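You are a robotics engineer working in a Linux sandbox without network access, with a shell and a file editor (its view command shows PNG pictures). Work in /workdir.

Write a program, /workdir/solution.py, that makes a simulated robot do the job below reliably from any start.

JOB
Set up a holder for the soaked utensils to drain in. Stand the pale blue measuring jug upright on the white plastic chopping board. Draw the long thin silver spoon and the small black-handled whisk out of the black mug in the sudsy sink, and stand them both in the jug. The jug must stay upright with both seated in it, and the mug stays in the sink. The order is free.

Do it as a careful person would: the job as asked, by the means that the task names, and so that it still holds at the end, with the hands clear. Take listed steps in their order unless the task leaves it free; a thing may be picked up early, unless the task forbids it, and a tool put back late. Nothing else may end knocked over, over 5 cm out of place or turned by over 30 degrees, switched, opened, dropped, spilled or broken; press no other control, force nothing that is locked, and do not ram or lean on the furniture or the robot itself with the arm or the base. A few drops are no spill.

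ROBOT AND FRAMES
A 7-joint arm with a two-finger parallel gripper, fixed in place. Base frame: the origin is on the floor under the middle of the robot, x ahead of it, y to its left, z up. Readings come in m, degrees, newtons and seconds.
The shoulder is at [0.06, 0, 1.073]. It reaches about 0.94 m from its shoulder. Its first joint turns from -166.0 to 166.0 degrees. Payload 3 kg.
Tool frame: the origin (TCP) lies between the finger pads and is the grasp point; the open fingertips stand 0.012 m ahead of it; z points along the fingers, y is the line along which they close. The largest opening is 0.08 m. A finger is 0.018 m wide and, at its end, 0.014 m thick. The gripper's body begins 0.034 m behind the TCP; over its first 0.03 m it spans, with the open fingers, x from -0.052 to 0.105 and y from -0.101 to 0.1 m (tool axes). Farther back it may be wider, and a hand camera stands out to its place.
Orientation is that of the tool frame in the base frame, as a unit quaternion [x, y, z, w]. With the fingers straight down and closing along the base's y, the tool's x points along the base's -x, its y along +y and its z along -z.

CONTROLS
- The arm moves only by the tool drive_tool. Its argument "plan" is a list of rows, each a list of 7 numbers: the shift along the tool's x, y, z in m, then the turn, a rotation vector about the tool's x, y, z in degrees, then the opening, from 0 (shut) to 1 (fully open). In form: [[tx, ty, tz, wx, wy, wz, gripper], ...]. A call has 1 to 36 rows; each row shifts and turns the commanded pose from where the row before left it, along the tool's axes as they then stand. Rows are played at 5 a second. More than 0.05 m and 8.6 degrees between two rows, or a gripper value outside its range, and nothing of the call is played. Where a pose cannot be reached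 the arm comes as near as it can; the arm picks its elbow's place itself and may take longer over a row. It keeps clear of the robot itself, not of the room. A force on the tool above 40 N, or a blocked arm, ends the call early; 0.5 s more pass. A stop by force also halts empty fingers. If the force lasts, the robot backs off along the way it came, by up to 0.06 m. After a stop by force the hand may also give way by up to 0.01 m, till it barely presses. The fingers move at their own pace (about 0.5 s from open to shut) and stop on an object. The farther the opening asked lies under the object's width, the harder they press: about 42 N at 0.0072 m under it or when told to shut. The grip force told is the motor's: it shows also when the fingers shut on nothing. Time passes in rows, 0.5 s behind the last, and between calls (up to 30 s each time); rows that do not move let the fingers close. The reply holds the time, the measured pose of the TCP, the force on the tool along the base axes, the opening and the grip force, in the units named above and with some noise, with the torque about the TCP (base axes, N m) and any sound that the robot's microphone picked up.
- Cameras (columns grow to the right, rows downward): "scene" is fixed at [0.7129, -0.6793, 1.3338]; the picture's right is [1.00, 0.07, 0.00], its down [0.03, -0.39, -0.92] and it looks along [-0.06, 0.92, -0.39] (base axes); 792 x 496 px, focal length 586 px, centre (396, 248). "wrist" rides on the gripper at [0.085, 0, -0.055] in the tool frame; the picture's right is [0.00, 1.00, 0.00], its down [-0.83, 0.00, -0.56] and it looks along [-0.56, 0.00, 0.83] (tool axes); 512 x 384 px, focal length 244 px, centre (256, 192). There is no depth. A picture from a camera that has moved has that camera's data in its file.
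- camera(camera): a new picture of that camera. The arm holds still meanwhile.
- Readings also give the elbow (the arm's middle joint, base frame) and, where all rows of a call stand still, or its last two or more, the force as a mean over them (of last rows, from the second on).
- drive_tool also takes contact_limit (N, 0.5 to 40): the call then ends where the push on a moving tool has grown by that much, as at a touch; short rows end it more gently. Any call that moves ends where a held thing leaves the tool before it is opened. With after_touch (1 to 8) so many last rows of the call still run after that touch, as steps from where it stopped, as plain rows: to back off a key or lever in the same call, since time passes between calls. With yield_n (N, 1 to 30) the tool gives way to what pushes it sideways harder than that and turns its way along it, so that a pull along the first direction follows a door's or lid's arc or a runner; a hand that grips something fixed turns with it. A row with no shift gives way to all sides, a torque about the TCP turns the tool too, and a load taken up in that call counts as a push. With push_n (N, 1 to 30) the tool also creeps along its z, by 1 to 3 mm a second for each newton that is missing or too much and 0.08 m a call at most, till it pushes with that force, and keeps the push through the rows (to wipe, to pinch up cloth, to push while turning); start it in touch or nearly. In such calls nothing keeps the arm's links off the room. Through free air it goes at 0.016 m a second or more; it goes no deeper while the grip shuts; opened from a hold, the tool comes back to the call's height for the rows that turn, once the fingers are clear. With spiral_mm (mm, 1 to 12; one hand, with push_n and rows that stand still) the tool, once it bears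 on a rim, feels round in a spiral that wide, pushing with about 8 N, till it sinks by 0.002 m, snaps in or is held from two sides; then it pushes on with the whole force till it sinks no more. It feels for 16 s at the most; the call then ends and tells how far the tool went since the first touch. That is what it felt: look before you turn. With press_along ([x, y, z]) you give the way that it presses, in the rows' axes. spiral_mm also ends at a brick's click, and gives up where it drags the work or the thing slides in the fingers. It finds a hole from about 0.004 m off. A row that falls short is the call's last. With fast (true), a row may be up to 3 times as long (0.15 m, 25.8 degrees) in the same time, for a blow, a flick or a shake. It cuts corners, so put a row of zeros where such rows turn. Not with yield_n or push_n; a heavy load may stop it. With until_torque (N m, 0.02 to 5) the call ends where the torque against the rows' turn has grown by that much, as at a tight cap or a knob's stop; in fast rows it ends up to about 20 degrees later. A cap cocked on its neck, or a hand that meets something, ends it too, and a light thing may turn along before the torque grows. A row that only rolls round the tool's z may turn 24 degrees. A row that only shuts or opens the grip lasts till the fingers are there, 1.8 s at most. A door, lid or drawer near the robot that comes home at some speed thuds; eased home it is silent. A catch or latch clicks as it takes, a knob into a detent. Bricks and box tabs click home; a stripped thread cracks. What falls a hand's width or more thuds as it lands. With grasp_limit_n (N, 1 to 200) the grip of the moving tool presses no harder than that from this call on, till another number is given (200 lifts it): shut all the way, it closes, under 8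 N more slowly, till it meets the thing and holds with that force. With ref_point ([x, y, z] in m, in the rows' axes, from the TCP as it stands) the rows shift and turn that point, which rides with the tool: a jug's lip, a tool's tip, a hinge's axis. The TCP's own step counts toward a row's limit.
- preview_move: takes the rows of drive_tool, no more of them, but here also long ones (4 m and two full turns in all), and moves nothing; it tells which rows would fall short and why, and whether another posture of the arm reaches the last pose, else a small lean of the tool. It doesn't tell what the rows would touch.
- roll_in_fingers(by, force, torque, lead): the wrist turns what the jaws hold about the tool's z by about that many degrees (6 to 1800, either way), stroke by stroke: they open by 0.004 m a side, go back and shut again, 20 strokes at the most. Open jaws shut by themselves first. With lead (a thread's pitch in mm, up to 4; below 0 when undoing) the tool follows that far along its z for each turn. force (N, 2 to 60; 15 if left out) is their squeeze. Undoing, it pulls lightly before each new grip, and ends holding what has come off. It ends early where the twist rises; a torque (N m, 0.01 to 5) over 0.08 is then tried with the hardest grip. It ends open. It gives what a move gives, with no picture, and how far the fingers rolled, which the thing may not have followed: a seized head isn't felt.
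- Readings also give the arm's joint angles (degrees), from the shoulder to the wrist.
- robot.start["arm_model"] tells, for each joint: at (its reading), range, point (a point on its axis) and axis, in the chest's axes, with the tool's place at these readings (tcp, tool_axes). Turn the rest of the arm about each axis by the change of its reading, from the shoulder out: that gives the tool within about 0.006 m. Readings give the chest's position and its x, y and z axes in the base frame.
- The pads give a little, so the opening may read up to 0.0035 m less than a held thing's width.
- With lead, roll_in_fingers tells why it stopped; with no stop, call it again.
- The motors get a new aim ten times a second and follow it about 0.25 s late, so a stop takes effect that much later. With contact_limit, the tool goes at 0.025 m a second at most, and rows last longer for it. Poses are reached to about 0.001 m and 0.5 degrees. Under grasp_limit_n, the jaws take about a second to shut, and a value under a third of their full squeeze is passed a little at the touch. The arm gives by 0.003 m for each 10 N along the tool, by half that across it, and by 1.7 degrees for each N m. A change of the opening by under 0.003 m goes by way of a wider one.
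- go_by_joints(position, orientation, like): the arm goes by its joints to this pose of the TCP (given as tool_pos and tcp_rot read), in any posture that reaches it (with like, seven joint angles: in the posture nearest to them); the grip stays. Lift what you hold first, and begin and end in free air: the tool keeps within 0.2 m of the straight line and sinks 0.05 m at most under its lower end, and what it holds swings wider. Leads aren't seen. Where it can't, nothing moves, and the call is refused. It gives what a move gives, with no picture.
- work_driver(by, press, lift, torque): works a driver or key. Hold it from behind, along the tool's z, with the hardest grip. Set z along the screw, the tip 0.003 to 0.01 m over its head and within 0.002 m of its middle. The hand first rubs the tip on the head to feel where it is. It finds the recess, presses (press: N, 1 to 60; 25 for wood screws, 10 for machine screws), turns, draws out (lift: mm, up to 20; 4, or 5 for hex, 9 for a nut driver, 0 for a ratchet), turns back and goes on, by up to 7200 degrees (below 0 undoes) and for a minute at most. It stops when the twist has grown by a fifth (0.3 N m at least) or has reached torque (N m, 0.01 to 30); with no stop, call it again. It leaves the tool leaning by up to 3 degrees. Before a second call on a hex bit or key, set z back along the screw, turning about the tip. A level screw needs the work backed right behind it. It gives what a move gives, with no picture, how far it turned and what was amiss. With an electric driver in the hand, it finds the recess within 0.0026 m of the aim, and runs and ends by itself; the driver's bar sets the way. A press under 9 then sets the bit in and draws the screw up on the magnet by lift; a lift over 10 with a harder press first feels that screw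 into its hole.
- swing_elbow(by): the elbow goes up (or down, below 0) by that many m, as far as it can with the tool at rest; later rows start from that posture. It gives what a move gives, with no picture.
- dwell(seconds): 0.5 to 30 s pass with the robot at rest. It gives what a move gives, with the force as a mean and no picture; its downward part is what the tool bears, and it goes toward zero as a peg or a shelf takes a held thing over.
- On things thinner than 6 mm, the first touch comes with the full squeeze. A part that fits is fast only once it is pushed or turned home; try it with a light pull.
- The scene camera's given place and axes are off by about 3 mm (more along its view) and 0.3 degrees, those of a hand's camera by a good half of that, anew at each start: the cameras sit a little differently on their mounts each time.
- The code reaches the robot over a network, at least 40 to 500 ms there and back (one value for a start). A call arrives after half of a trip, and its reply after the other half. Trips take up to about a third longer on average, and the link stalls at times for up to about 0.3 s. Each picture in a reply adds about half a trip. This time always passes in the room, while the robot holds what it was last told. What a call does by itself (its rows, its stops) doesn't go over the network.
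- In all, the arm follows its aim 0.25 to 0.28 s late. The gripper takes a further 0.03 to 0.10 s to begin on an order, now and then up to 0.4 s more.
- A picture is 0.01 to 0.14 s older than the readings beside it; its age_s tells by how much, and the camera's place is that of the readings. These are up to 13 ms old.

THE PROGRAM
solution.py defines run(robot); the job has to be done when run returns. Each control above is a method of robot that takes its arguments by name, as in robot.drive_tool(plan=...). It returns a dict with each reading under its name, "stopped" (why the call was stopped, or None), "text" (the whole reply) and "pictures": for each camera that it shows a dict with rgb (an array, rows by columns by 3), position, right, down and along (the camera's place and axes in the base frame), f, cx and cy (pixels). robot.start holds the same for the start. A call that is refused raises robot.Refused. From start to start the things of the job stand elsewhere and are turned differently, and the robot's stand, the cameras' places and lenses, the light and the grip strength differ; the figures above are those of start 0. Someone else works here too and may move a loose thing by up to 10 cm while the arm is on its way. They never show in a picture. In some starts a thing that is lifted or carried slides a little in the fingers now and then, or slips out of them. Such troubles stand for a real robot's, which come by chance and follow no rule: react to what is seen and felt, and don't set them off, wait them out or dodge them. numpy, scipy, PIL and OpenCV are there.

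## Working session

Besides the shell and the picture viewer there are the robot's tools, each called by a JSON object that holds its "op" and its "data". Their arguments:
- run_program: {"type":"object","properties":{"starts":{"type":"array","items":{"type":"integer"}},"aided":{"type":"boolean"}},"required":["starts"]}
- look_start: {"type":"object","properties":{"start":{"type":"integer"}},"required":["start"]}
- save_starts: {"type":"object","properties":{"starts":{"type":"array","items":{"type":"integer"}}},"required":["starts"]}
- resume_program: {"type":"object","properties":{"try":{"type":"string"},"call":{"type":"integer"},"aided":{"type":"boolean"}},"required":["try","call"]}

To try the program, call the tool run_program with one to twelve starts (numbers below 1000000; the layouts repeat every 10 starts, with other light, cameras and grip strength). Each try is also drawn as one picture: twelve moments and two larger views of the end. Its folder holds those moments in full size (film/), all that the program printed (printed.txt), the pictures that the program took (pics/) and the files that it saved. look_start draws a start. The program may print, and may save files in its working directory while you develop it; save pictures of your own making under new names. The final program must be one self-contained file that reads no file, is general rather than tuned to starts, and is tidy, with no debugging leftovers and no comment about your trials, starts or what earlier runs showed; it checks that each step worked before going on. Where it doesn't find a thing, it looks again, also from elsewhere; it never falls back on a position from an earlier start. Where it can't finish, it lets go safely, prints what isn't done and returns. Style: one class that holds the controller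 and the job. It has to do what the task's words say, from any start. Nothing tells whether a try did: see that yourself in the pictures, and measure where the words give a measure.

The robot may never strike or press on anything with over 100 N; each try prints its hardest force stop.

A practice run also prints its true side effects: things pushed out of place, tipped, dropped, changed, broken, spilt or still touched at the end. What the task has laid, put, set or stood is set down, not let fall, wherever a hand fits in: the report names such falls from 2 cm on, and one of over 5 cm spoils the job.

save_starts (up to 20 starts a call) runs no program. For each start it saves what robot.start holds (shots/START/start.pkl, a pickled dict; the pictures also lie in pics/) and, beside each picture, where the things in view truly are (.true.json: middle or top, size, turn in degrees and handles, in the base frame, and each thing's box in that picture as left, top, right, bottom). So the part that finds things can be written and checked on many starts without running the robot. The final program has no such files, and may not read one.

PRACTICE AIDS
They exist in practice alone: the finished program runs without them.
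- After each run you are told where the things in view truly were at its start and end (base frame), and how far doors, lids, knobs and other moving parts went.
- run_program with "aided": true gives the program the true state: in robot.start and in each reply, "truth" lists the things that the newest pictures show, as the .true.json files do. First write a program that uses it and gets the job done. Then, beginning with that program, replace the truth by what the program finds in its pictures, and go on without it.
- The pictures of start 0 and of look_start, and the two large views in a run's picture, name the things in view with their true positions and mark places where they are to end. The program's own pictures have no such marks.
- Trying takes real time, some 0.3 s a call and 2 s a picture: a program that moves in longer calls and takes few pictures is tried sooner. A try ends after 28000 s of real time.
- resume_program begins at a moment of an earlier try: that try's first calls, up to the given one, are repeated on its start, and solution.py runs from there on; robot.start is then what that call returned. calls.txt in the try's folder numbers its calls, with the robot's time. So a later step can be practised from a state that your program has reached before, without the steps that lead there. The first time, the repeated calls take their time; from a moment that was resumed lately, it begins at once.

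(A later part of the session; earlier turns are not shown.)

```bash
cd /workdir/dev; sed -n 420,1000p main.py
```

```text
        pos, axes = self.pose
        rows = []
        for next_pos, next_axes in poses:
            spin = Rotation.from_matrix(axes.T @ next_axes).as_rotvec(degrees=True)
            rows.append([float(x) for x in (*(axes.T @ (next_pos - pos)), *spin, self.opening / FULL_OPENING)])
            pos, axes = next_pos, next_axes
        for first in range(0, len(rows), 36):
            self.state = self.robot.drive_tool(plan=rows[first:first + 36], **options)
            if self.state["stopped"]:
                return self.state["stopped"]
        return None

    def path(self, waypoints, step):
        """Short steps from the present pose through the waypoints, bent round the robot's column."""
        poses, (pos, axes) = [], self.pose
        for goal, goal_axes in waypoints:
            a, b = self.bearing(pos), self.bearing(goal)
            near, far = turn(UP, -a) @ (pos - SHOULDER), turn(UP, -b) @ (goal - SHOULDER)
            spin = Rotation.from_matrix((turn(UP, -a) @ axes).T @ turn(UP, -b) @ goal_axes).as_rotvec()
            distance = np.hypot(np.linalg.norm(far - near), np.radians(b - a) * max(near[0], far[0]))
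            count = int(np.ceil(max(distance / step, (np.degrees(np.linalg.norm(spin)) + abs(b - a)) / 7.5, 1)))
            for t in np.linspace(0, 1, count + 1)[1:]:
                swing = turn(UP, a + t * (b - a))
                poses.append((SHOULDER + swing @ (near + t * (far - near)),
                              swing @ turn(UP, -a) @ axes @ Rotation.from_rotvec(t * spin).as_matrix()))
            pos, axes = goal, goal_axes
        return poses

    def move(self, *waypoints, step=0.04):
        """Move through free air."""
        stopped = self.follow(self.path(waypoints, step))
        if stopped:
            raise Setback(f"the arm was stopped ({stopped})")

    def settle(self, pos, axes):
        """Take out what is left of the last move's error."""
        for _ in range(2):
            if np.linalg.norm(self.pose[0] - pos) > 0.0015:
                self.move((pos, axes), step=0.01)
        if np.linalg.norm(self.pose[0] - pos) > 0.008:
            raise Setback("the hand did not get to its place")

    def feel(self, pos, axes, limit, step):
        """Move slowly to a pose; returns whether something was touched on the way."""
        return self.follow(self.path([(pos, axes)], step), contact_limit=limit) is not None

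    def within_reach(self, pos, axes):
        """This position, drawn in toward the robot as far as the arm's length asks."""
        for _ in range(80):
            if self.wrist_distance(pos, axes) <= WRIST_FAR:
                break
            pos = pos - level(self.bearing(pos)) * 0.005
        return pos

    def travel(self, pos, axes, height=TRANSIT_Z):
        """Go up, across above everything, and down to a pose, with the elbow high."""
        start, start_axes = self.pose
        waypoints = []
        if np.linalg.norm((pos - start)[:2]) > 0.25:
            if start[2] < height - 0.01:
                waypoints.append((self.within_reach(np.r_[start[:2], height], start_axes), start_axes))
            if pos[2] < height - 0.01:
                waypoints.append((self.within_reach(np.r_[pos[:2], height], axes), axes))
        self.move(*waypoints, (pos, axes))
        if abs(self.state["joint angles"][2]) > 25:
            self.state = self.robot.swing_elbow(by=0.3)

    def set_fingers(self, opening, **options):
        self.opening = opening
        self.state = self.robot.drive_tool(plan=[[0.0] * 6 + [opening / FULL_OPENING]], **options)

    def weigh(self):
        self.state = self.robot.dwell(seconds=1.5)
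        return -self.state["ft_force"][2]

    def look_from(self, target, heading, back, height, lean):
        """A picture from a camera place `back` before the target along `heading` and `height` above it."""
        axes = hand_axes(heading, lean)
        self.travel(self.within_reach(target - level(heading) * back + UP * height - axes @ CAMERA_IN_TOOL, axes), axes)
        return self.look()

    # ------------------------------------------------------------------ looking round

    def survey(self):
        """Find the jug, the board and the mug from high over the counter."""
        pos, axes = self.pose
        self.move((self.within_reach(np.r_[pos[:2], max(pos[2], 1.33)], axes), axes))
        for headings, back in (((-35, 20, 75), 0.66), ((100, 50, 0, -60), 0.56)):
            views = [self.look_from(np.r_[SHOULDER[:2], COUNTER_Z] + level(h), h, back, 0.52, -8) for h in headings]
            places = grid(SHOULDER * (1, 1, 0), 1.0, 0.012)
            distance = np.linalg.norm(places[:, :2] - SHOULDER[:2], axis=1)
            places = places[(distance > 0.22) & (distance < 1.0) & (places[:, 0] > -0.35)]
            jug = self.find_jug(views, places + UP * COUNTER_Z)
            board = self.find_board(views, places + UP * BOARD_Z)
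            mug = self.find_mug(views, places + UP * MUG_RIM_Z)
            self.jug = jug if jug["score"] > 0.4 else self.jug
            self.board = board if board["score"] > 0.65 else self.board
            self.mug = mug if mug["score"] > 0.27 else self.mug
            if self.jug and self.board and self.mug:
                return
        raise Setback("the jug, the board or the mug is not to be seen")

    def on_board(self, base, margin):
        offset = turn(UP, -self.board["heading"]) @ (base - self.board["top"])
        return abs(offset[0]) < BOARD_LENGTH / 2 - margin and abs(offset[1]) < BOARD_WIDTH / 2 - margin

    def look_at_board(self):
        top = self.board["top"]
        view = self.look_from(top, self.bearing(top), 0.09, 0.40, -10)
        board = self.find_board([self.hide(view, self.jug_body(self.jug["base"], 0.005))], grid(top, 0.15, 0.012))
        if board["score"] < 0.6:
            self.board = None
            raise Setback("the board is not where it was")
        self.board = board

    def look_at_jug(self, high=False):
        """Fit the jug to close pictures from two sides; returns the views."""
        for _ in range(3):
            base = self.jug["base"]
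            views = [self.look_from(base, self.bearing(base) + side, 0.19, 0.36 if high else 0.32, 14)
                     for side in ((32, 0, -32) if high else (30, -30))]
            height = BOARD_Z if self.on_board(base, 0.0) else COUNTER_Z
            jug = self.find_jug(views, grid(np.r_[base[:2], height], 0.15, 0.012))
            last = self.find_jug(views[-1:], grid(jug["base"], 0.15, 0.012))
            if last["score"] < 0.35:
                break
            moved = np.linalg.norm(last["base"] - jug["base"]) > 0.008 or np.linalg.norm(jug["base"] - base) > 0.05
            self.jug = last if moved else jug
            if not moved:
                return views
        self.jug = None
        raise Setback("the jug is not standing where it was")

    def look_at_mug(self):
        """Fit the mug to close pictures from three sides and from above; returns the views."""
        for _ in range(3):
            rim = self.mug["rim"]
            heading = self.bearing(rim)
            views = [self.look_from(rim, heading, 0.2, 0.33, 8)]
            mug = self.find_mug(views, grid(rim, 0.14, 0.01))
            rim = np.r_[mug["rim"][:2], rim[2]]
            if mug["score"] < 0.4:
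                break
            views += [self.look_from(rim, heading + side, 0.15, 0.205, 28) for side in (42, 0, -42)]
            self.mug = self.find_mug(views, grid(rim, 0.03, 0.01))
            if self.mug["score"] > 0.55:
                return views
        self.mug = None
        raise Setback("the mug is not where it was")

    def jug_as_vessel(self):
        return {"rim": self.jug["base"] + UP * JUG_HEIGHT, "radius": JUG_RIM_R - 0.002,
                "floor": JUG_FOOT_R - 0.006, "depth": JUG_HEIGHT - JUG_FLOOR}

    # ------------------------------------------------------------------ the jug

    def plan_jug_grasp(self):
        """A pinch on the rim, away from handle and spout, with the hand as upright as reach allows."""
        base, obstacles, options = self.jug["base"], self.jug_points(self.jug), []
        taper = np.degrees(np.arctan((JUG_RIM_R - JUG_FOOT_R) / JUG_HEIGHT))
        for swing in range(-60, 61, 10):
            heading = self.bearing(base) + swing
            for side in (90, -90):
                from_handle = abs(wrap(heading + side - self.jug["handle"]))
                if not 40 <= from_handle <= 130:
                    continue
                wall = turn(level(heading + side + 90), taper) @ UP
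                pos = base + level(heading + side) * (JUG_RIM_R - 0.001) + UP * JUG_HEIGHT - wall * 0.013
                for lean in range(0, 41, 5):
                    axes = hand_axes(heading, lean, wall)
                    if self.in_reach([pos, pos + UP * 0.06], axes):
                        room = self.clearance(obstacles, [pos], axes, 0.04, fingers=False)
                        cost = lean + 0.15 * abs(swing) + 0.1 * abs(from_handle - 80) + 3000 * max(0.012 - room, 0)
                        options.append((cost, pos, axes))
                        break
        if not options:
            raise Setback("the jug is out of reach")
        return min(options, key=lambda option: option[0])[1:]

    def move_jug(self):
        """Pinch the jug's rim, carry it low over the counter and stand it on the middle of the board."""
        self.look_at_jug()
        base = self.jug["base"]
        pos, axes = self.plan_jug_grasp()
        self.opening = 0.04
        self.travel(pos + UP * 0.06, axes)
        self.settle(pos + UP * 0.06, axes)
        self.look()
        empty = self.weigh()
        if self.feel(pos, axes, 4.0, 0.005):
            self.move((pos + UP * 0.07, axes))
            raise Setback("the fingers met something at the jug's rim")
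        self.set_fingers(0.0)
        pos, axes = self.pose
        self.look()
        lift = UP * (BOARD_Z + 0.02 - base[2])
        self.move((pos + lift, axes), step=0.01)
        self.weigh()
        self.look()
        goal = self.board["top"]
        swing = turn(UP, self.bearing(goal) - self.bearing(base))
        down, down_axes = goal + swing @ (pos - base), swing @ axes
        self.follow_straight(down + UP * 0.02, down_axes)
        self.look()
        self.look("scene")
        self.settle(down + UP * 0.02, down_axes)
        self.weigh()
        self.feel(down - UP * 0.003, down_axes, 2.5, 0.002)
        self.set_fingers(0.03)
        self.move((self.pose[0] + UP * 0.05, down_axes), step=0.015)
        self.opening = FULL_OPENING
        self.move((self.pose[0] + UP * 0.08, down_axes))
        self.jug = dict(self.jug, base=goal, handle=self.jug["handle"] + self.bearing(goal) - self.bearing(base))

    def follow_straight(self, pos, axes, step=0.025):
        start, start_axes = self.pose
        spin = Rotation.from_matrix(start_axes.T @ axes).as_rotvec()
        count = int(np.ceil(1.5 * max(np.linalg.norm(pos - start) / step, np.degrees(np.linalg.norm(spin)) / 7.5, 1)))
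        t = np.linspace(0, 1, count + 1)[1:]
        stopped = self.follow([(start + s * (pos - start), start_axes @ Rotation.from_rotvec(s * spin).as_matrix())
                               for s in t * t * (3 - 2 * t)])
        if stopped:
            raise Setback(f"the arm was stopped ({stopped})")

    # ------------------------------------------------------------------ the utensils

    def plan_draw(self, name, utensil, others):
        """A grasp square to the handle that keeps the hand off the other utensil and what is round the mug."""
        shape, rim = UTENSILS[name], self.mug["rim"]
        ground = np.r_[rim[:2], COUNTER_Z + 0.008]
        around = np.vstack([ground + level(np.arange(0, 360, 6.0)) * r for r in np.arange(MUG_FREE_R, 0.23, 0.016)])
        obstacles = np.vstack([around, rim + level(np.arange(0, 360, 15.0)) * MUG_RIM_R])
        pos = utensil["tip"] - utensil["axis"] * shape["hold"]
        options = []
        for swing in range(-75, 76, 5):
            for lean in range(30, 81, 5):
                axes = hand_axes(self.bearing(pos) + swing, lean, utensil["axis"])
                back = -axes[:, 2]
                way = [pos + back * 0.05 + UP * 0.04, pos + back * 0.05, pos + back * 0.025, pos, pos + UP * 0.04]
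                if not self.in_reach([pos, pos + UP * 0.12], axes):
                    continue
                room = min(self.clearance(obstacles, [pos], axes, shape["open"]), 0.02)
                for other in others:
                    room = min(room, self.clearance(self.rod_points(other), way, axes, shape["open"]) - 0.009)
                spare = min(WRIST_FAR - self.wrist_distance(pos, axes), 0.02)
                options.append((room + 0.15 * spare - 5e-5 * lean - 2e-5 * abs(swing), room, lean, axes))
        if not options:
            raise Setback(f"the {name} is out of reach")
        _, room, lean, axes = max(options, key=lambda option: option[0])
        return pos, axes, lean, room

    def plan_seat(self, name, lean):
        """Where to stand the held utensil in the jug: leaning on the rim, clear of the one already there."""
        shape, vessel = UTENSILS[name], self.jug_as_vessel()
        rim, jug_points = vessel["rim"], self.jug_points(self.jug)
        others = [self.rod_points(other) for other in self.in_jug.values()]
        reach = shape["length"] - shape["hold"]
        options = []
        for way in range(0, 360, 15):
            heading = self.bearing(rim) + way
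            for side in (-0.024, -0.012, 0.0, 0.012, 0.024) if others else (0.0,):
                foot = rim - UP * vessel["depth"] - level(heading) * 0.016 + level(heading + 90) * side
                ahead = np.sqrt((vessel["radius"] - shape["radius"] - 0.008) ** 2 - side ** 2)
                axis = unit(rim + level(heading) * ahead + level(heading + 90) * side - foot)
                pos = foot + axis * reach
                shaft = np.vstack([np.linspace(foot, pos, 20) + UP * z for z in np.arange(0, 0.2, 0.015)])
                apart = min([np.linalg.norm(shaft[:, None] - other, axis=2).min() - 0.02 for other in others] + [0.02])
                for swing in (-40, -20, 0, 20, 40):
                    if abs(wrap(way + swing)) > 70:
                        continue
                    axes = hand_axes(heading + swing, lean, axis)
                    if not self.in_reach([pos, pos + UP * 0.18], axes):
                        continue
                    room = self.clearance(jug_points, [pos], axes, shape["open"])
                    for other in others:
                        room = min(room, self.clearance(other, [pos], axes, shape["open"]) - 0.009)
                    score = min(room, 0.015) + min(apart, 0.012) - 5e-5 * abs(swing) - 3e-5 * abs(wrap(way + swing)) - 0.1 * abs(side)
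                    options.append((score, pos, axes, axis, room, apart))
        if not options:
            raise Setback("the jug is out of reach")
        return max(options, key=lambda option: option[0])[1:]

    def draw(self, name):
        """Draw a utensil out of the mug; returns the angle between it and the fingers."""
        views = self.look_at_mug()
        standing = {other: self.find_standing(views, other, self.mug) for other in UTENSILS if other not in self.in_jug}
        standing = {other: found for other, found in standing.items() if found["score"] > UTENSILS[other]["sure"]}
        if name not in standing:
            raise Setback(f"the {name} is not in the mug")
        utensil = standing.pop(name)
        pos, axes, lean, room = self.plan_draw(name, utensil, list(standing.values()))
        ready = pos - axes[:, 2] * 0.05
        self.opening = UTENSILS[name]["open"]
        self.move((np.r_[ready[:2], max(ready[2], 1.06)], axes), (ready, axes), step=0.025)
        self.settle(ready, axes)
        self.look()
        self.weigh()
        if self.feel(pos, axes, 3.0, 0.005):
            self.move((ready, axes), (ready + UP * 0.1, axes), step=0.02)
            raise Setback(f"the hand met something on its way to the {name}")
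        self.settle(pos, axes)
        self.look()
        self.set_fingers(0.0)
        self.look()
        self.feel(pos + UP * 0.115, axes, 8.0, 0.005)
        self.weigh()
        self.look()
        self.move((self.within_reach(pos + UP * 0.21, axes), axes), step=0.02)
        self.look("scene")
        return lean

    def seat(self, name, lean):
        """Lower the held utensil into the jug till its foot stands, and let go."""
        shape = UTENSILS[name]
        pos, axes, axis, room, apart = self.plan_seat(name, lean)
        above = pos + UP * (JUG_HEIGHT + 0.035)
        self.travel(above, axes, above[2])
        self.settle(above, axes)
        self.look()
        self.look("scene")
        self.weigh()
        if not self.feel(pos + UP * 0.015, axes, 2.0, 0.005):
            self.feel(pos - UP * 0.002, axes, 1.5, 0.0015)
        self.look("scene")
        self.set_fingers(shape["open"])
        self.move((self.pose[0] + unit(axis - axes[:, 2]) * 0.06, axes), step=0.012)
        self.opening = FULL_OPENING
        self.move((np.r_[self.pose[0][:2], TRANSIT_Z], axes))

    def inspect(self):
        views = self.look_at_jug(high=True)
        found = {name: self.find_standing(views, name, self.jug_as_vessel()) for name in UTENSILS}
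        self.in_jug = {name: f for name, f in found.items() if f["score"] > UTENSILS[name]["sure"]}

    def run(self):
        self.survey()
        self.look_at_board()
        self.move_jug()
        self.inspect()
        for name in UTENSILS:
            self.seat(name, self.draw(name))
            self.inspect()


def run(robot):
    DrainHolderJob(robot).run()
```

```bash
cd /workdir/dev; cat trace.py build.sh u.py mont.py; ls /workdir/runs
```

```text
# ---- development tracing
import functools as _ft, time as _tm
def _fmt(x):
    if isinstance(x, dict):
        if 'light' in x: return 'view'
        return '{' + ' '.join(f'{k}={_fmt(v)}' for k, v in x.items()) + '}'
    if isinstance(x, np.ndarray):
        if x.shape == (3, 3): return 'z' + str(np.round(x[:, 2], 2).tolist()) + 'y' + str(np.round(x[:, 1], 2).tolist())
        return str(np.round(x, 4).tolist()) if x.size < 8 else f'arr{x.shape}'
    if isinstance(x, (list, tuple)): return '(' + ' '.join(_fmt(v) for v in x[:6]) + ')'
    if isinstance(x, (float, np.floating)): return f'{x:.4g}'
    return str(x)
def _log(*a):
    with open('log.txt', 'a') as f: print(*a, file=f)
def _wrap(name):
    f = getattr(DrainHolderJob, name)
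    @_ft.wraps(f)
    def g(self, *a, **k):
        t = _tm.process_time()
        try: r = f(self, *a, **k)
        except Exception as e:
            _log(' ', name, 'RAISED', repr(e)); raise
        _log(' ', name, *[x for x in a if isinstance(x, str)], '->', _fmt(r), f'[{_tm.process_time()-t:.1f}s]')
        return r
    setattr(DrainHolderJob, name, g)
for _n in list(vars(DrainHolderJob)):
    if _n.startswith(('find_', 'plan_', 'check_', 'measure_')) or _n in ('weigh', 'feel', 'draw', 'seat', 'move_jug', 'inspect'): _wrap(_n)
class _Spy:
    def __init__(s, r): s.r = r; s.start = r.start; s.Refused = r.Refused; s.n = 0
    def __getattr__(s, n):
        def f(**k):
            s.n += 1
            r = getattr(s.r, n)(**k)
            if n == 'camera': _log(s.n, 'camera', k['camera'])
            elif 'tool_pos' in r:
                _log(s.n, n, len(k.get('plan', [])), {a: b for a, b in k.items() if a != 'plan'} or '', 't', r['time_s'], r['tool_pos'], 'F', r['ft_force'], 'T', r['wrist_torque'], 'o', r['opening'], r['finger_force'], 'q', [round(x) for x in r['joint angles']], r['stopped'] or '', [l for l in r['text'].split('\n') if 'sound' in l or 'heard' in l or 'short' in l] or '')
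            else: _log(s.n, n, r['text'])
            return r
        return f
def run(robot):
    DrainHolderJob(_Spy(robot)).run()
#!/bin/sh
cd /workdir; cat dev/main.py dev/trace.py > solution.py; python3 -c "import ast;ast.parse(open('solution.py').read())"
import json,cv2,numpy as np,glob,pickle
def load(f):
    f=f.replace('.png','')
    c=json.load(open(f+'.json'))
    for k in('position','right','down','along'): c[k]=np.array(c[k])
    c['rgb']=cv2.imread(f+'.png')[:,:,::-1].copy(); c['file']=f
    return c
def proj(c,P):
    d=np.asarray(P,float)-c['position']; z=d@c['along']
    return np.stack([c['cx']+c['f']*(d@c['right'])/z,c['cy']+c['f']*(d@c['down'])/z],-1)
def ray(c,u,v):
    d=c['along']+c['right']*(u-c['cx'])/c['f']+c['down']*(v-c['cy'])/c['f']; return d/np.linalg.norm(d)
def tri(obs):
    A=np.zeros((3,3));b=np.zeros(3)
    for c,u,v in obs:
        d=ray(c,u,v);M=np.eye(3)-np.outer(d,d);A+=M;b+=M@c['position']
    P=np.linalg.solve(A,b); return P,[np.round(proj(c,P)-(u,v),1) for c,u,v in obs]
def crop(c,x0,y0,w,h,s):
    return cv2.resize(c['rgb'][y0:y0+h,x0:x0+w,::-1],None,fx=s,fy=s,interpolation=cv2.INTER_CUBIC)
def circ(c,r,n=90):
    t=np.linspace(0,2*np.pi,n); return np.array(c)+r*np.stack([np.cos(t),np.sin(t),0*t],1)
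def draw(c,curves,x0,y0,w,h,s,col=(0,0,255)):
    im=crop(c,x0,y0,w,h,s)
    for P in curves:
        for u,v in (proj(c,P)-(x0,y0)+0.0)*s: cv2.circle(im,(int(u),int(v)),1,col,-1)
    return im
def ortho(c,z,x0,x1,y0,y1,res):
    X,Y=np.meshgrid(np.arange(x0,x1,res),np.arange(y1,y0,-res))
    uv=(proj(c,np.stack([X,Y,0*X+z],-1))-0.5).astype(np.float32)
    return cv2.remap(c['rgb'][:,:,::-1].copy(),uv[...,0],uv[...,1],cv2.INTER_CUBIC)
def jugaxis(t,off=0.0205):
    a=np.radians(t['yaw']); return np.array(t['centre'][:2])-off*np.array([np.cos(a),np.sin(a)])
from scipy.spatial.transform import Rotation as Rot
def handpose(c):
    A=np.stack([c['right'],c['down'],c['along']],1)
    Ac=np.array([[0,1,0],[-0.8269,0,-0.5622],[-0.5622,0,0.8269]]).T
    R=A@Ac.T
    return c['position']-R@np.array([0.085,0,-0.055]),R
def dirv(h): return np.array([np.cos(np.radians(h)),np.sin(np.radians(h)),0])
def truth(s):
    T={t['name']:t for t in json.load(open(f'/workdir/shots/{s%10}/pics/000_scene.true.json'))['things']}
    sp=T['long spoon']; rot=(sp['yaw']+158+180)%360-180
    Z=Rot.from_euler('z',rot,degrees=True).as_matrix()
    W=lambda p:np.array(sp['centre'])+(np.array(p)-[0.907,-0.096,0.87])@Z.T
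    Wi=lambda p:(np.array(p)-np.array(sp['centre']))@Z+[0.907,-0.096,0.87]
    j=T['measuring jug']; jug=np.array([*j['centre'][:2],0.9])-0.0148*dirv(j['yaw'])
    return dict(T=T,W=W,Wi=Wi,jug=jug,jyaw=j['yaw'],board=np.array(T['plastic board']['centre']),byaw=T['plastic board']['yaw'])
RUNS=[(int(d.split('start')[-1]),d) for d in sorted(glob.glob('/workdir/runs/00[56]_*'))]
def pics(d): return [load(f) for f in sorted(glob.glob(d+'/pics/*_wrist.png'))]
import sys,cv2,numpy as np
def mont(files,out,cols,scale=1):
    ims=[cv2.imread(f) for f in files]
    h=max(i.shape[0] for i in ims); w=max(i.shape[1] for i in ims)
    rows=(len(ims)+cols-1)//cols
    M=np.zeros((rows*h,cols*w,3),np.uint8)
    for k,i in enumerate(ims):
        M[k//cols*h:k//cols*h+i.shape[0],k%cols*w:k%cols*w+i.shape[1]]=i
        cv2.putText(M,files[k][-28:],(k%cols*w+3,k//cols*h+14),0,0.45,(0,255,255),1)
    if scale!=1: M=cv2.resize(M,None,fx=scale,fy=scale,interpolation=cv2.INTER_AREA if scale<1 else cv2.INTER_CUBIC)
    cv2.imwrite(out,M)
if __name__=='__main__':
    mont(sys.argv[4:],sys.argv[1],int(sys.argv[2]),float(sys.argv[3]))
002_start0
003_start0
005_start13
005_start7
006_start12
006_start19
006_start26
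006_start28
006_start34
006_start37
007_start0
```

```bash
cd /workdir/dev; sh build.sh; cat /workdir/runs/007_start0/log.txt | cut -c1-230 | sed -n 1,200p | grep -v "^[0-9]* camera" | sed -n 15,80p
```

```text
  plan_jug_grasp -> ([0.5521, 0.4842, 1.032] z[-0.05, 0.04, -1.0]y[-0.76, 0.65, 0.07]) [0.0s]
15 drive_tool 7  t 29.3 [0.5508, 0.4842, 1.0907] F [-0.6, 0.3, 0.3] T [-0.06, -0.03, -0.01] o 0.0399 0.1 q [42, 26, 2, 80, 3, 75, -6]  
16 drive_tool 1  t 30.1 [0.5523, 0.4855, 1.0915] F [-0.5, -0.2, -0.1] T [0.02, 0.0, -0.01] o 0.0399 0.0 q [42, 26, 2, 80, 3, 75, -6]  
18 dwell 0 {'seconds': 1.5} t 32.4 [0.5523, 0.4855, 1.0915] F [0.2, 0.1, -0.1] T [-0.01, -0.02, 0.0] o 0.0399 0.0 q [42, 26, 2, 80, 3, 75, -6]  
  weigh -> 0.1 [0.0s]
19 drive_tool 12 {'contact_limit': 4.0} t 35.5 [0.5527, 0.4838, 1.0327] F [0.0, -0.2, -0.4] T [0.01, 0.0, -0.02] o 0.0399 0.1 q [42, 28, 2, 86, 3, 68, -7]  
  feel -> False [0.0s]
20 drive_tool 1  t 36.5 [0.5525, 0.4841, 1.0326] F [-0.8, 0.2, 0.3] T [-0.01, 0.09, -0.01] o 0.003 41.9 q [42, 28, 2, 86, 3, 68, -7]  
22 drive_tool 4  t 38.0 [0.5524, 0.4843, 1.0633] F [0.7, -0.2, -2.5] T [-0.05, -0.02, -0.02] o 0.003 41.9 q [42, 27, 2, 82, 3, 72, -6]  
23 dwell 0 {'seconds': 1.5} t 40.1 [0.5523, 0.4843, 1.0634] F [-0.1, -1.3, -0.9] T [-0.02, -0.11, -0.01] o 0.003 42.6 q [42, 27, 2, 82, 3, 72, -6]  
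  weigh -> 0.9 [0.0s]
25 drive_tool 19  t 44.7 [0.5269, 0.1844, 1.0646] F [-0.7, -0.1, -1.7] T [-0.08, -0.04, 0.02] o 0.003 42.4 q [28, -7, -7, 127, 4, 61, -9]  
28 dwell 0 {'seconds': 1.5} t 47.2 [0.527, 0.1845, 1.0646] F [0.1, -0.5, -1.8] T [-0.1, 0.01, 0.0] o 0.003 41.6 q [28, -7, -7, 127, 4, 60, -9]  
  weigh -> 1.8 [0.0s]
29 drive_tool 13 {'contact_limit': 2.5} t 50.3 [0.528, 0.1835, 1.0436] F [0.3, 0.6, 0.3] T [-0.07, 0.0, 0.01] o 0.003 41.9 q [28, -5, -7, 129, 4, 58, -10] stopped in row 12: the force on the tool changed by as much as was asked; t
  feel -> True [0.0s]
30 drive_tool 1  t 51.4 [0.528, 0.1835, 1.0436] F [-0.1, -0.6, 0.7] T [0.05, -0.01, -0.02] o 0.0301 0.1 q [28, -5, -7, 129, 4, 58, -10]  
31 drive_tool 4  t 52.8 [0.5273, 0.182, 1.0941] F [0.4, 0.8, 0.0] T [0.03, -0.02, 0.02] o 0.0301 0.1 q [27, -8, -7, 124, 3, 65, -9]  
32 drive_tool 3  t 54.0 [0.5265, 0.1818, 1.1744] F [-0.8, 0.2, 0.2] T [-0.03, 0.03, -0.02] o 0.0797 0.0 q [27, -11, -6, 116, 3, 76, -9]  
  move_jug -> None [0.7s]
33 drive_tool 5  t 55.6 [0.4551, 0.1577, 1.2364] F [1.6, 0.3, 0.3] T [-0.03, 0.01, 0.0] o 0.0797 0.1 q [31, -31, -10, 128, 4, 72, -39]  
35 drive_tool 6  t 57.6 [0.4162, 0.1912, 1.2407] F [0.1, -0.1, 0.2] T [-0.05, 0.01, -0.06] o 0.0797 0.0 q [23, -36, 4, 132, 3, 70, -2]  
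37 drive_tool 7  t 59.9 [0.4062, 0.2412, 1.2378] F [-0.5, -0.5, -0.7] T [0.01, 0.03, 0.03] o 0.0797 0.2 q [15, -33, 18, 128, 2, 72, 35]  
  find_jug -> {base=[0.5005, 0.234, 0.911] handle=12 score=0.5789} [0.3s]
  find_jug -> {base=[0.501, 0.234, 0.911] handle=0 score=0.6028} [0.1s]
  find_standing whisk -> {foot=[0.6174, 0.201, 0.9103] axis=[-0.3545, -0.0366, 0.9343] tip=[0.5448, 0.1935, 1.1019] score=0.1558 end=0.195} [0.5s]
  find_standing spoon -> {foot=[0.4998, 0.2829, 0.9223] axis=[-0.3206, -0.4079, 0.8549] tip=[0.419, 0.1801, 1.1377] score=0.1272 end=0.269} [0.5s]
  inspect -> None [1.7s]
39 drive_tool 19  t 66.0 [0.7543, -0.082, 1.1405] F [0.0, 0.0, 0.1] T [-0.02, -0.02, -0.01] o 0.0797 0.0 q [-6, 21, -1, 82, 0, 69, 0]  
  find_mug -> {rim=[0.8575, -0.0927, 0.8549] radius=0.043 floor=0.036 depth=0.1 score=0.7553} [0.0s]
41 drive_tool 7  t 68.2 [0.8191, -0.1197, 1.0449] F [0.9, 0.4, 0.0] T [0.02, 0.0, -0.07] o 0.0797 0.1 q [-22, 32, 12, 84, 19, 46, -59]  
43 drive_tool 7  t 70.5 [0.807, -0.0886, 1.048] F [-0.3, -0.1, 0.5] T [-0.02, 0.01, -0.03] o 0.0797 0.1 q [-1, 25, -6, 97, 4, 30, -2]  
45 drive_tool 7  t 72.9 [0.8249, -0.0557, 1.0474] F [-0.8, 0.4, 0.1] T [-0.01, -0.01, 0.01] o 0.0797 0.1 q [19, 34, -26, 84, -10, 46, 54]  
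46 swing_elbow 0 {'by': 0.3} t 74.1 [0.8251, -0.0553, 1.0475] F [-0.1, 0.5, 0.2] T [0.0, -0.01, 0.0] o 0.0797 0.0 q [8, 32, -12, 84, -20, 47, 59]  
  find_mug -> {rim=[0.8599, -0.0929, 0.8502] radius=0.043 floor=0.036 depth=0.1 score=0.7743} [0.1s]
  find_standing whisk -> {foot=[0.8699, -0.0825, 0.7511] axis=[-0.0511, -0.432, 0.9004] tip=[0.8594, -0.171, 0.9357] score=0.8656 end=0.207} [0.3s]
  find_standing spoon -> {foot=[0.8651, -0.1072, 0.7507] axis=[0.3319, 0.1103, 0.9369] tip=[0.9488, -0.0794, 0.9868] score=0.4199 end=0.253} [0.4s]
  plan_draw whisk -> ([0.8607, -0.1598, 0.9123] z[0.19, -0.06, -0.98]y[0.96, 0.23, 0.17] 30 0.009526) [0.5s]
48 drive_tool 10  t 78.3 [0.8508, -0.1559, 0.9619] F [-0.4, -0.4, 0.0] T [0.01, -0.02, 0.01] o 0.0367 0.1 q [-7, 50, -7, 63, 5, 57, 64]  
50 dwell 0 {'seconds': 1.5} t 80.6 [0.8507, -0.156, 0.9617] F [-0.6, -0.1, 0.5] T [-0.01, 0.01, -0.02] o 0.0367 0.1 q [-7, 50, -7, 63, 5, 57, 64]  
  weigh -> -0.5 [0.0s]
51 drive_tool 11 {'contact_limit': 3.0} t 83.4 [0.8608, -0.1607, 0.9113] F [0.3, -0.1, 0.3] T [-0.03, 0.04, -0.01] o 0.0367 0.0 q [-7, 56, -7, 59, 5, 54, 64]  
  feel -> False [0.0s]
53 drive_tool 1  t 84.6 [0.8608, -0.1606, 0.9112] F [0.4, -0.3, 0.0] T [-0.02, -0.01, -0.01] o 0.0149 42.0 q [-7, 56, -7, 59, 5, 54, 64]  
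55 drive_tool 24 {'contact_limit': 8.0} t 90.2 [0.8614, -0.1606, 1.0243] F [-0.5, -0.1, -0.6] T [-0.02, 0.0, 0.05] o 0.0147 42.0 q [-7, 51, -8, 50, 5, 67, 64]  
  feel -> False [0.0s]
56 dwell 0 {'seconds': 1.5} t 92.3 [0.8614, -0.1606, 1.0241] F [-0.8, -0.1, -0.1] T [0.01, 0.0, -0.01] o 0.0147 41.8 q [-7, 51, -8, 50, 5, 67, 64]  
  weigh -> 0.1 [0.0s]
58 drive_tool 6  t 94.4 [0.8376, -0.156, 1.1234] F [-0.6, -0.2, -0.4] T [-0.01, 0.04, -0.01] o 0.0147 41.9 q [-7, 44, -8, 49, 5, 76, 64]  
  draw whisk -> 30 [2.0s]
  plan_seat whisk -> ([0.5465, 0.2584, 1.0805] z[0.12, 0.06, -0.99]y[-0.47, 0.88, 0.0] [0.336, 0.1785, 0.9248] 0.01216 0.02) [0.1s]
60 drive_tool 18  t 99.1 [0.5417, 0.2575, 1.2617] F [1.0, -0.1, 0.3] T [0.03, 0.02, 0.02] o 0.0147 41.7 q [15, -7, 12, 101, 2, 79, -1]  
61 drive_tool 1  t 100.7 [0.5469, 0.2592, 1.2622] F [-0.4, -0.5, 0.7] T [-0.02, -0.04, -0.01] o 0.0147 42.5 q [15, -6, 12, 99, 1, 79, -1]  
62 drive_tool 1  t 102.3 [0.5473, 0.2584, 1.2591] F [-0.3, -0.3, 0.0] T [0.02, 0.03, 0.0] o 0.0147 42.0 q [15, -6, 12, 100, 1, 79, -1]  
65 dwell 0 {'seconds': 1.5} t 104.8 [0.5472, 0.2584, 1.2592] F [0.4, -0.1, -0.3] T [-0.01, 0.0, -0.05] o 0.0147 41.9 q [15, -6, 12, 100, 1, 79, -1]  
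  weigh -> 0.3 [0.0s]
66 drive_tool 33 {'contact_limit': 2.0} t 112.2 [0.5466, 0.2572, 1.096] F [-0.5, -0.6, -0.3] T [0.02, -0.01, 0.01] o 0.0147 42.2 q [15, -5, 13, 122, 1, 55, -1]  
  feel -> False [0.0s]
67 drive_tool 12 {'contact_limit': 1.5} t 113.7 [0.5469, 0.257, 1.0928] F [0.5, -0.2, -0.3] T [-0.02, -0.02, -0.01] o 0.0147 42.1 q [15, -4, 13, 122, 1, 54, -1] stopped in row 4: the force on the tool changed by as much as was ask
  feel -> True [0.0s]
69 drive_tool 1  t 114.9 [0.5469, 0.257, 1.0928] F [0.0, 0.0, 0.4] T [0.01, 0.0, 0.0] o 0.0357 0.0 q [15, -4, 13, 122, 1, 54, -1]  
70 drive_tool 6  t 116.7 [0.5538, 0.2614, 1.1529] F [0.5, -0.1, 0.6] T [0.04, 0.0, 0.04] o 0.0357 0.0 q [15, -5, 13, 114, 2, 63, -1]  
71 drive_tool 3  t 117.9 [0.5534, 0.26, 1.2534] F [-0.3, 0.6, 0.0] T [0.03, 0.03, -0.03] o 0.0798 0.1 q [15, -5, 12, 100, 1, 78, -1]  
  seat whisk -> None [0.3s]
72 drive_tool 7  t 120.0 [0.4527, 0.1519, 1.2354] F [0.3, -0.1, -0.1] T [0.01, -0.01, 0.0] o 0.0798 0.0 q [17, -32, 0, 129, 10, 73, -45]  
74 drive_tool 7  t 122.2 [0.4171, 0.1909, 1.2386] F [-0.1, -0.3, -0.3] T [0.02, 0.0, 0.01] o 0.0798 0.1 q [11, -37, 13, 132, 10, 71, -8]  
```

{"op": "run_program", "data": {"starts": [1,2,3,4,5,6,7,8,9]}}

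```text
start 1: the program ran to its end; ended at 209 s after 116 calls; force stops 0; side effects: none; picture: runs/008_start1/film.png
truly, at the start (base frame, m): measuring jug middle [0.411, 0.747, 0.972], turned 121.0 degrees; plastic board middle [0.416, 0.314, 0.905], turned 88.0 degrees; long spoon middle [0.857, -0.096, 0.87], turned -158.0 degrees; small whisk middle [0.813, -0.129, 0.845], turned 84.0 degrees; sponge middle [0.68, 0.135, 0.916]; scouring pad middle [0.695, 0.255, 0.905]
truly, at the end (base frame, m): measuring jug middle [0.413, 0.328, 0.983], turned 98.0 degrees; plastic board middle [0.416, 0.314, 0.905], turned 88.0 degrees; long spoon middle [0.445, 0.323, 1.022], turned -137.0 degrees; small whisk middle [0.436, 0.333, 1.011], turned -138.0 degrees
truly, parts that move: top kitchen drawer slides from 0 (shut) to 475 (open) mm: 0 at the start, 0 to 0 on the way, 0 at the end; hot tap turns from 0 (shut) to 80 (open) degrees: 0 at the start, 0 to 0 on the way, 0 at the end; tap spout turns from -50 (shut) to 50 (open) degrees: 50 at the start, 50 to 50 on the way, 50 at the end; cold tap turns from 0 (shut) to 80 (open) degrees: 0 at the start, 0 to 0 on the way, 0 at the end; spray bottle trigger turns from 0 (shut) to 20 (open) degrees: -0 at the start, -0 to -0 on the way, -0 at the end

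start 2: the program ran to its end; ended at 170 s after 112 calls; force stops 0; side effects: none; picture: runs/008_start2/film.png
truly, at the start (base frame, m): measuring jug middle [0.495, 0.605, 0.972], turned -21.0 degrees; plastic board middle [0.499, 0.216, 0.905], turned 180.0 degrees; long spoon middle [0.907, -0.096, 0.87], turned -158.0 degrees; small whisk middle [0.863, -0.129, 0.845], turned 84.0 degrees; sponge middle [0.73, 0.135, 0.916]; scouring pad middle [0.745, 0.255, 0.905]
truly, at the end (base frame, m): measuring jug middle [0.507, 0.203, 0.983], turned -49.0 degrees; plastic board middle [0.499, 0.216, 0.905], turned 180.0 degrees; long spoon middle [0.534, 0.178, 1.055], turned -166.0 degrees; small whisk middle [0.523, 0.226, 1.011], turned -155.0 degrees
truly, parts that move: top kitchen drawer slides from 0 (shut) to 475 (open) mm: 0 at the start, 0 to 0 on the way, 0 at the end; second kitchen drawer slides from 0 (shut) to 475 (open) mm: 0 at the start, 0 to 0 on the way, 0 at the end; hot tap turns from 0 (shut) to 80 (open) degrees: 0 at the start, 0 to 0 on the way, 0 at the end; tap spout turns from -50 (shut) to 50 (open) degrees: 50 at the start, 50 to 50 on the way, 50 at the end; cold tap turns from 0 (shut) to 80 (open) degrees: 0 at the start, 0 to 0 on the way, 0 at the end; spray bottle trigger turns from 0 (shut) to 20 (open) degrees: -0 at the start, -0 to -0 on the way, -0 at the end

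start 3: the program ran to its end; ended at 188 s after 120 calls; force stops 0; side effects: none; picture: runs/008_start3/film.png
truly, at the start (base frame, m): measuring jug middle [0.392, 0.8, 0.972], turned 142.0 degrees; plastic board middle [0.43, 0.44, 0.905], turned -90.0 degrees; long spoon middle [0.807, 0.154, 0.87], turned -158.0 degrees; small whisk middle [0.763, 0.121, 0.845], turned 84.0 degrees; sponge middle [0.63, 0.385, 0.916]
truly, at the end (base frame, m): measuring jug middle [0.416, 0.427, 0.983], turned 124.0 degrees; plastic board middle [0.43, 0.44, 0.905], turned -90.0 degrees; long spoon middle [0.458, 0.428, 1.024], turned -120.0 degrees; small whisk middle [0.431, 0.426, 1.003], turned -127.0 degrees; sponge middle [0.63, 0.385, 0.916]
truly, parts that move: top kitchen drawer slides from 0 (shut) to 475 (open) mm: 0 at the start, 0 to 0 on the way, 0 at the end; hot tap turns from 0 (shut) to 80 (open) degrees: 0 at the start, 0 to 0 on the way, 0 at the end; tap spout turns from -50 (shut) to 50 (open) degrees: 50 at the start, 50 to 50 on the way, 50 at the end; cold tap turns from 0 (shut) to 80 (open) degrees: 0 at the start, 0 to 0 on the way, 0 at the end; spray bottle trigger turns from 0 (shut) to 20 (open) degrees: -0 at the start, -0 to -0 on the way, -0 at the end

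start 4: the program ran to its end; ended at 193 s after 116 calls; force stops 0; side effects: none; picture: runs/008_start4/film.png
truly, at the start (base frame, m): measuring jug middle [0.341, 0.752, 0.972], turned -2.0 degrees; plastic board middle [0.343, 0.552, 0.905], turned -177.0 degrees; long spoon middle [0.757, 0.204, 0.87], turned -158.0 degrees; small whisk middle [0.713, 0.171, 0.845], turned 84.0 degrees; bowl middle [0.691, 0.035, 0.882], turned -90.0 degrees; bowl middle [0.691, 0.035, 0.854], turned -90.0 degrees; bowl middle [0.691, 0.035, 0.826], turned -90.0 degrees; sponge middle [0.58, 0.435, 0.916]
truly, at the end (base frame, m): measuring jug middle [0.357, 0.55, 0.983], turned -11.0 degrees; plastic board middle [0.343, 0.552, 0.905], turned -177.0 degrees; long spoon middle [0.371, 0.568, 1.023], turned -122.0 degrees; small whisk middle [0.355, 0.58, 1.012], turned -116.0 degrees
truly, parts that move: top kitchen drawer slides from 0 (shut) to 475 (open) mm: 0 at the start, 0 to 0 on the way, 0 at the end; second kitchen drawer slides from 0 (shut) to 475 (open) mm: 0 at the start, 0 to 0 on the way, 0 at the end; hot tap turns from 0 (shut) to 80 (open) degrees: 0 at the start, 0 to 0 on the way, 0 at the end; tap spout turns from -50 (shut) to 50 (open) degrees: 50 at the start, 50 to 50 on the way, 50 at the end; cold tap turns from 0 (shut) to 80 (open) degrees: 0 at the start, 0 to 0 on the way, 0 at the end; spray bottle trigger turns from 0 (shut) to 20 (open) degrees: -0 at the start, -0 to -0 on the way, -0 at the end

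start 5: the program ran to its end; ended at 238 s after 114 calls; force stops 0; side effects: none; picture: runs/008_start5/film.png
truly, at the start (base frame, m): measuring jug middle [0.497, 0.506, 0.972], turned 94.0 degrees; plastic board middle [0.532, 0.231, 0.905], turned -97.0 degrees; long spoon middle [0.907, -0.096, 0.87], turned -158.0 degrees; small whisk middle [0.863, -0.129, 0.845], turned 84.0 degrees; scouring pad middle [0.745, 0.255, 0.905]; sponge middle [0.73, 0.135, 0.916]; side plate middle [0.755, 0.435, 0.91], turned -90.0 degrees; top kitchen drawer middle [0.622, 0.385, 0.777], slid to 0.0 (shut 0.0, open 0.475)
truly, at the end (base frame, m): measuring jug middle [0.534, 0.244, 0.983], turned 72.0 degrees; plastic board middle [0.532, 0.231, 0.905], turned -97.0 degrees; long spoon middle [0.541, 0.259, 1.02], turned -128.0 degrees; small whisk middle [0.558, 0.243, 1.012], turned -153.0 degrees; sponge middle [0.73, 0.135, 0.916]
truly, parts that move: top kitchen drawer slides from 0 (shut) to 475 (open) mm: 0 at the start, 0 to 0 on the way, 0 at the end; hot tap turns from 0 (shut) to 80 (open) degrees: 0 at the start, 0 to 0 on the way, 0 at the end; tap spout turns from -50 (shut) to 50 (open) degrees: 50 at the start, 50 to 50 on the way, 50 at the end; cold tap turns from 0 (shut) to 80 (open) degrees: 0 at the start, 0 to 0 on the way, 0 at the end

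start 6: the program crashed; ended at 32 s after 19 calls; force stops 0; side effects: none; picture: runs/008_start6/film.png
truly, at the start (base frame, m): measuring jug middle [0.408, 0.574, 0.972], turned -94.0 degrees; plastic board middle [0.435, 0.178, 0.905], turned 93.0 degrees; long spoon middle [0.857, -0.146, 0.87], turned -158.0 degrees; small whisk middle [0.813, -0.178, 0.845], turned 84.0 degrees
truly, at the end (base frame, m): measuring jug middle [0.471, 0.508, 0.972], turned -94.0 degrees; plastic board middle [0.435, 0.178, 0.905], turned 93.0 degrees; long spoon middle [0.857, -0.146, 0.87], turned -158.0 degrees; jug top [0.472, 0.523, 0.904], turned -94.0 degrees; small whisk middle [0.813, -0.178, 0.845], turned 84.0 degrees; mug middle [0.675, 0.58, 0.954], turned 110.0 degrees; side plate middle [0.705, 0.385, 0.91], turned -90.0 degrees; plain spoon middle [0.706, 0.692, 0.905], turned -2.0 degrees; side plate middle [0.71, 0.85, 0.91], turned -60.0 degrees
truly, parts that move: top kitchen drawer slides from 0 (shut) to 475 (open) mm: 0 at the start, 0 to 0 on the way, 0 at the end
Traceback (most recent call last):
  File "solution.py", line 808, in run
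    DrainHolderJob(_Spy(robot)).run()
    ~~~~~~~~~~~~~~~~~~~~~~~~~~~~~~~^^
  File "solution.py", line 757, in run
    self.move_jug()
    ~~~~~~~~~~~~~^^
  File "solution.py", line 787, in g
    try: r = f(self, *a, **k)
             ~^^^^^^^^^^^^^^^
  File "solution.py", line 611, in move_jug
    raise Setback("the fingers met something at the jug's rim")
<run_path>.Setback: the fingers met something at the jug's rim

start 7: the program ran to its end; ended at 191 s after 116 calls; force stops 0; side effects: none; picture: runs/008_start7/film.png
truly, at the start (base frame, m): measuring jug middle [0.782, 0.035, 0.972], turned 154.0 degrees; plastic board middle [0.476, -0.199, 0.905], turned -124.0 degrees; long spoon middle [0.538, -0.745, 0.87], turned 157.0 degrees; small whisk middle [0.484, -0.736, 0.845], turned 39.0 degrees
truly, at the end (base frame, m): measuring jug middle [0.463, -0.185, 0.983], turned 122.0 degrees; plastic board middle [0.476, -0.199, 0.905], turned -124.0 degrees; long spoon middle [0.486, -0.241, 1.024], turned 146.0 degrees; small whisk middle [0.481, -0.205, 1.002], turned 152.0 degrees
truly, parts that move: top kitchen drawer slides from 0 (shut) to 475 (open) mm: 0 at the start, 0 to 0 on the way, 0 at the end; hot tap turns from 0 (shut) to 80 (open) degrees: 0 at the start, 0 to 0 on the way, 0 at the end; tap spout turns from -50 (shut) to 50 (open) degrees: 50 at the start, 50 to 50 on the way, 50 at the end; cold tap turns from 0 (shut) to 80 (open) degrees: 0 at the start, 0 to 0 on the way, 0 at the end; spray bottle trigger turns from 0 (shut) to 20 (open) degrees: -0 at the start, -0 to -0 on the way, -0 at the end

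start 8: the program ran to its end; ended at 208 s after 117 calls; force stops 0; side effects: none; picture: runs/008_start8/film.png
truly, at the start (base frame, m): measuring jug middle [0.816, 0.079, 0.972], turned 61.0 degrees; plastic board middle [0.581, -0.146, 0.905], turned 38.0 degrees; long spoon middle [0.609, -0.674, 0.87], turned 157.0 degrees; small whisk middle [0.555, -0.666, 0.845], turned 39.0 degrees
truly, at the end (base frame, m): measuring jug middle [0.594, -0.138, 0.983], turned 42.0 degrees; plastic board middle [0.581, -0.146, 0.905], turned 38.0 degrees; long spoon middle [0.617, -0.123, 1.033], turned -156.0 degrees; small whisk middle [0.617, -0.158, 1.014], turned 170.0 degrees
truly, parts that move: top kitchen drawer slides from 0 (shut) to 475 (open) mm: 0 at the start, 0 to 0 on the way, 0 at the end; second kitchen drawer slides from 0 (shut) to 475 (open) mm: 0 at the start, 0 to 0 on the way, 0 at the end; hot tap turns from 0 (shut) to 80 (open) degrees: 0 at the start, 0 to 0 on the way, 0 at the end; tap spout turns from -50 (shut) to 50 (open) degrees: 50 at the start, 50 to 50 on the way, 50 at the end; cold tap turns from 0 (shut) to 80 (open) degrees: 0 at the start, 0 to 0 on the way, 0 at the end; spray bottle trigger turns from 0 (shut) to 20 (open) degrees: -0 at the start, -0 to -0 on the way, -0 at the end

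start 9: the program ran to its end; ended at 179 s after 114 calls; force stops 0; side effects: none; picture: runs/008_start9/film.png
truly, at the start (base frame, m): measuring jug middle [-0.002, 0.745, 0.972], turned 141.0 degrees; plastic board middle [0.174, 0.492, 0.905], turned -50.0 degrees; long spoon middle [0.674, 0.538, 0.87], turned -113.0 degrees; small whisk middle [0.666, 0.484, 0.845], turned 129.0 degrees; sponge middle [0.385, 0.576, 0.916]; scouring pad middle [0.311, 0.672, 0.905]
truly, at the end (base frame, m): measuring jug middle [0.165, 0.501, 0.983], turned 121.0 degrees; plastic board middle [0.174, 0.492, 0.905], turned -50.0 degrees; long spoon middle [0.177, 0.517, 1.021], turned -110.0 degrees; small whisk middle [0.185, 0.512, 1.01], turned -108.0 degrees
truly, parts that move: top kitchen drawer slides from 0 (shut) to 475 (open) mm: 0 at the start, 0 to 0 on the way, 0 at the end; hot tap turns from 0 (shut) to 80 (open) degrees: 0 at the start, 0 to 0 on the way, 0 at the end; tap spout turns from -50 (shut) to 50 (open) degrees: 50 at the start, 50 to 50 on the way, 50 at the end; cold tap turns from 0 (shut) to 80 (open) degrees: 0 at the start, 0 to 0 on the way, 0 at the end; spray bottle trigger turns from 0 (shut) to 20 (open) degrees: -0 at the start, -0 to -0 on the way, -0 at the end
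```

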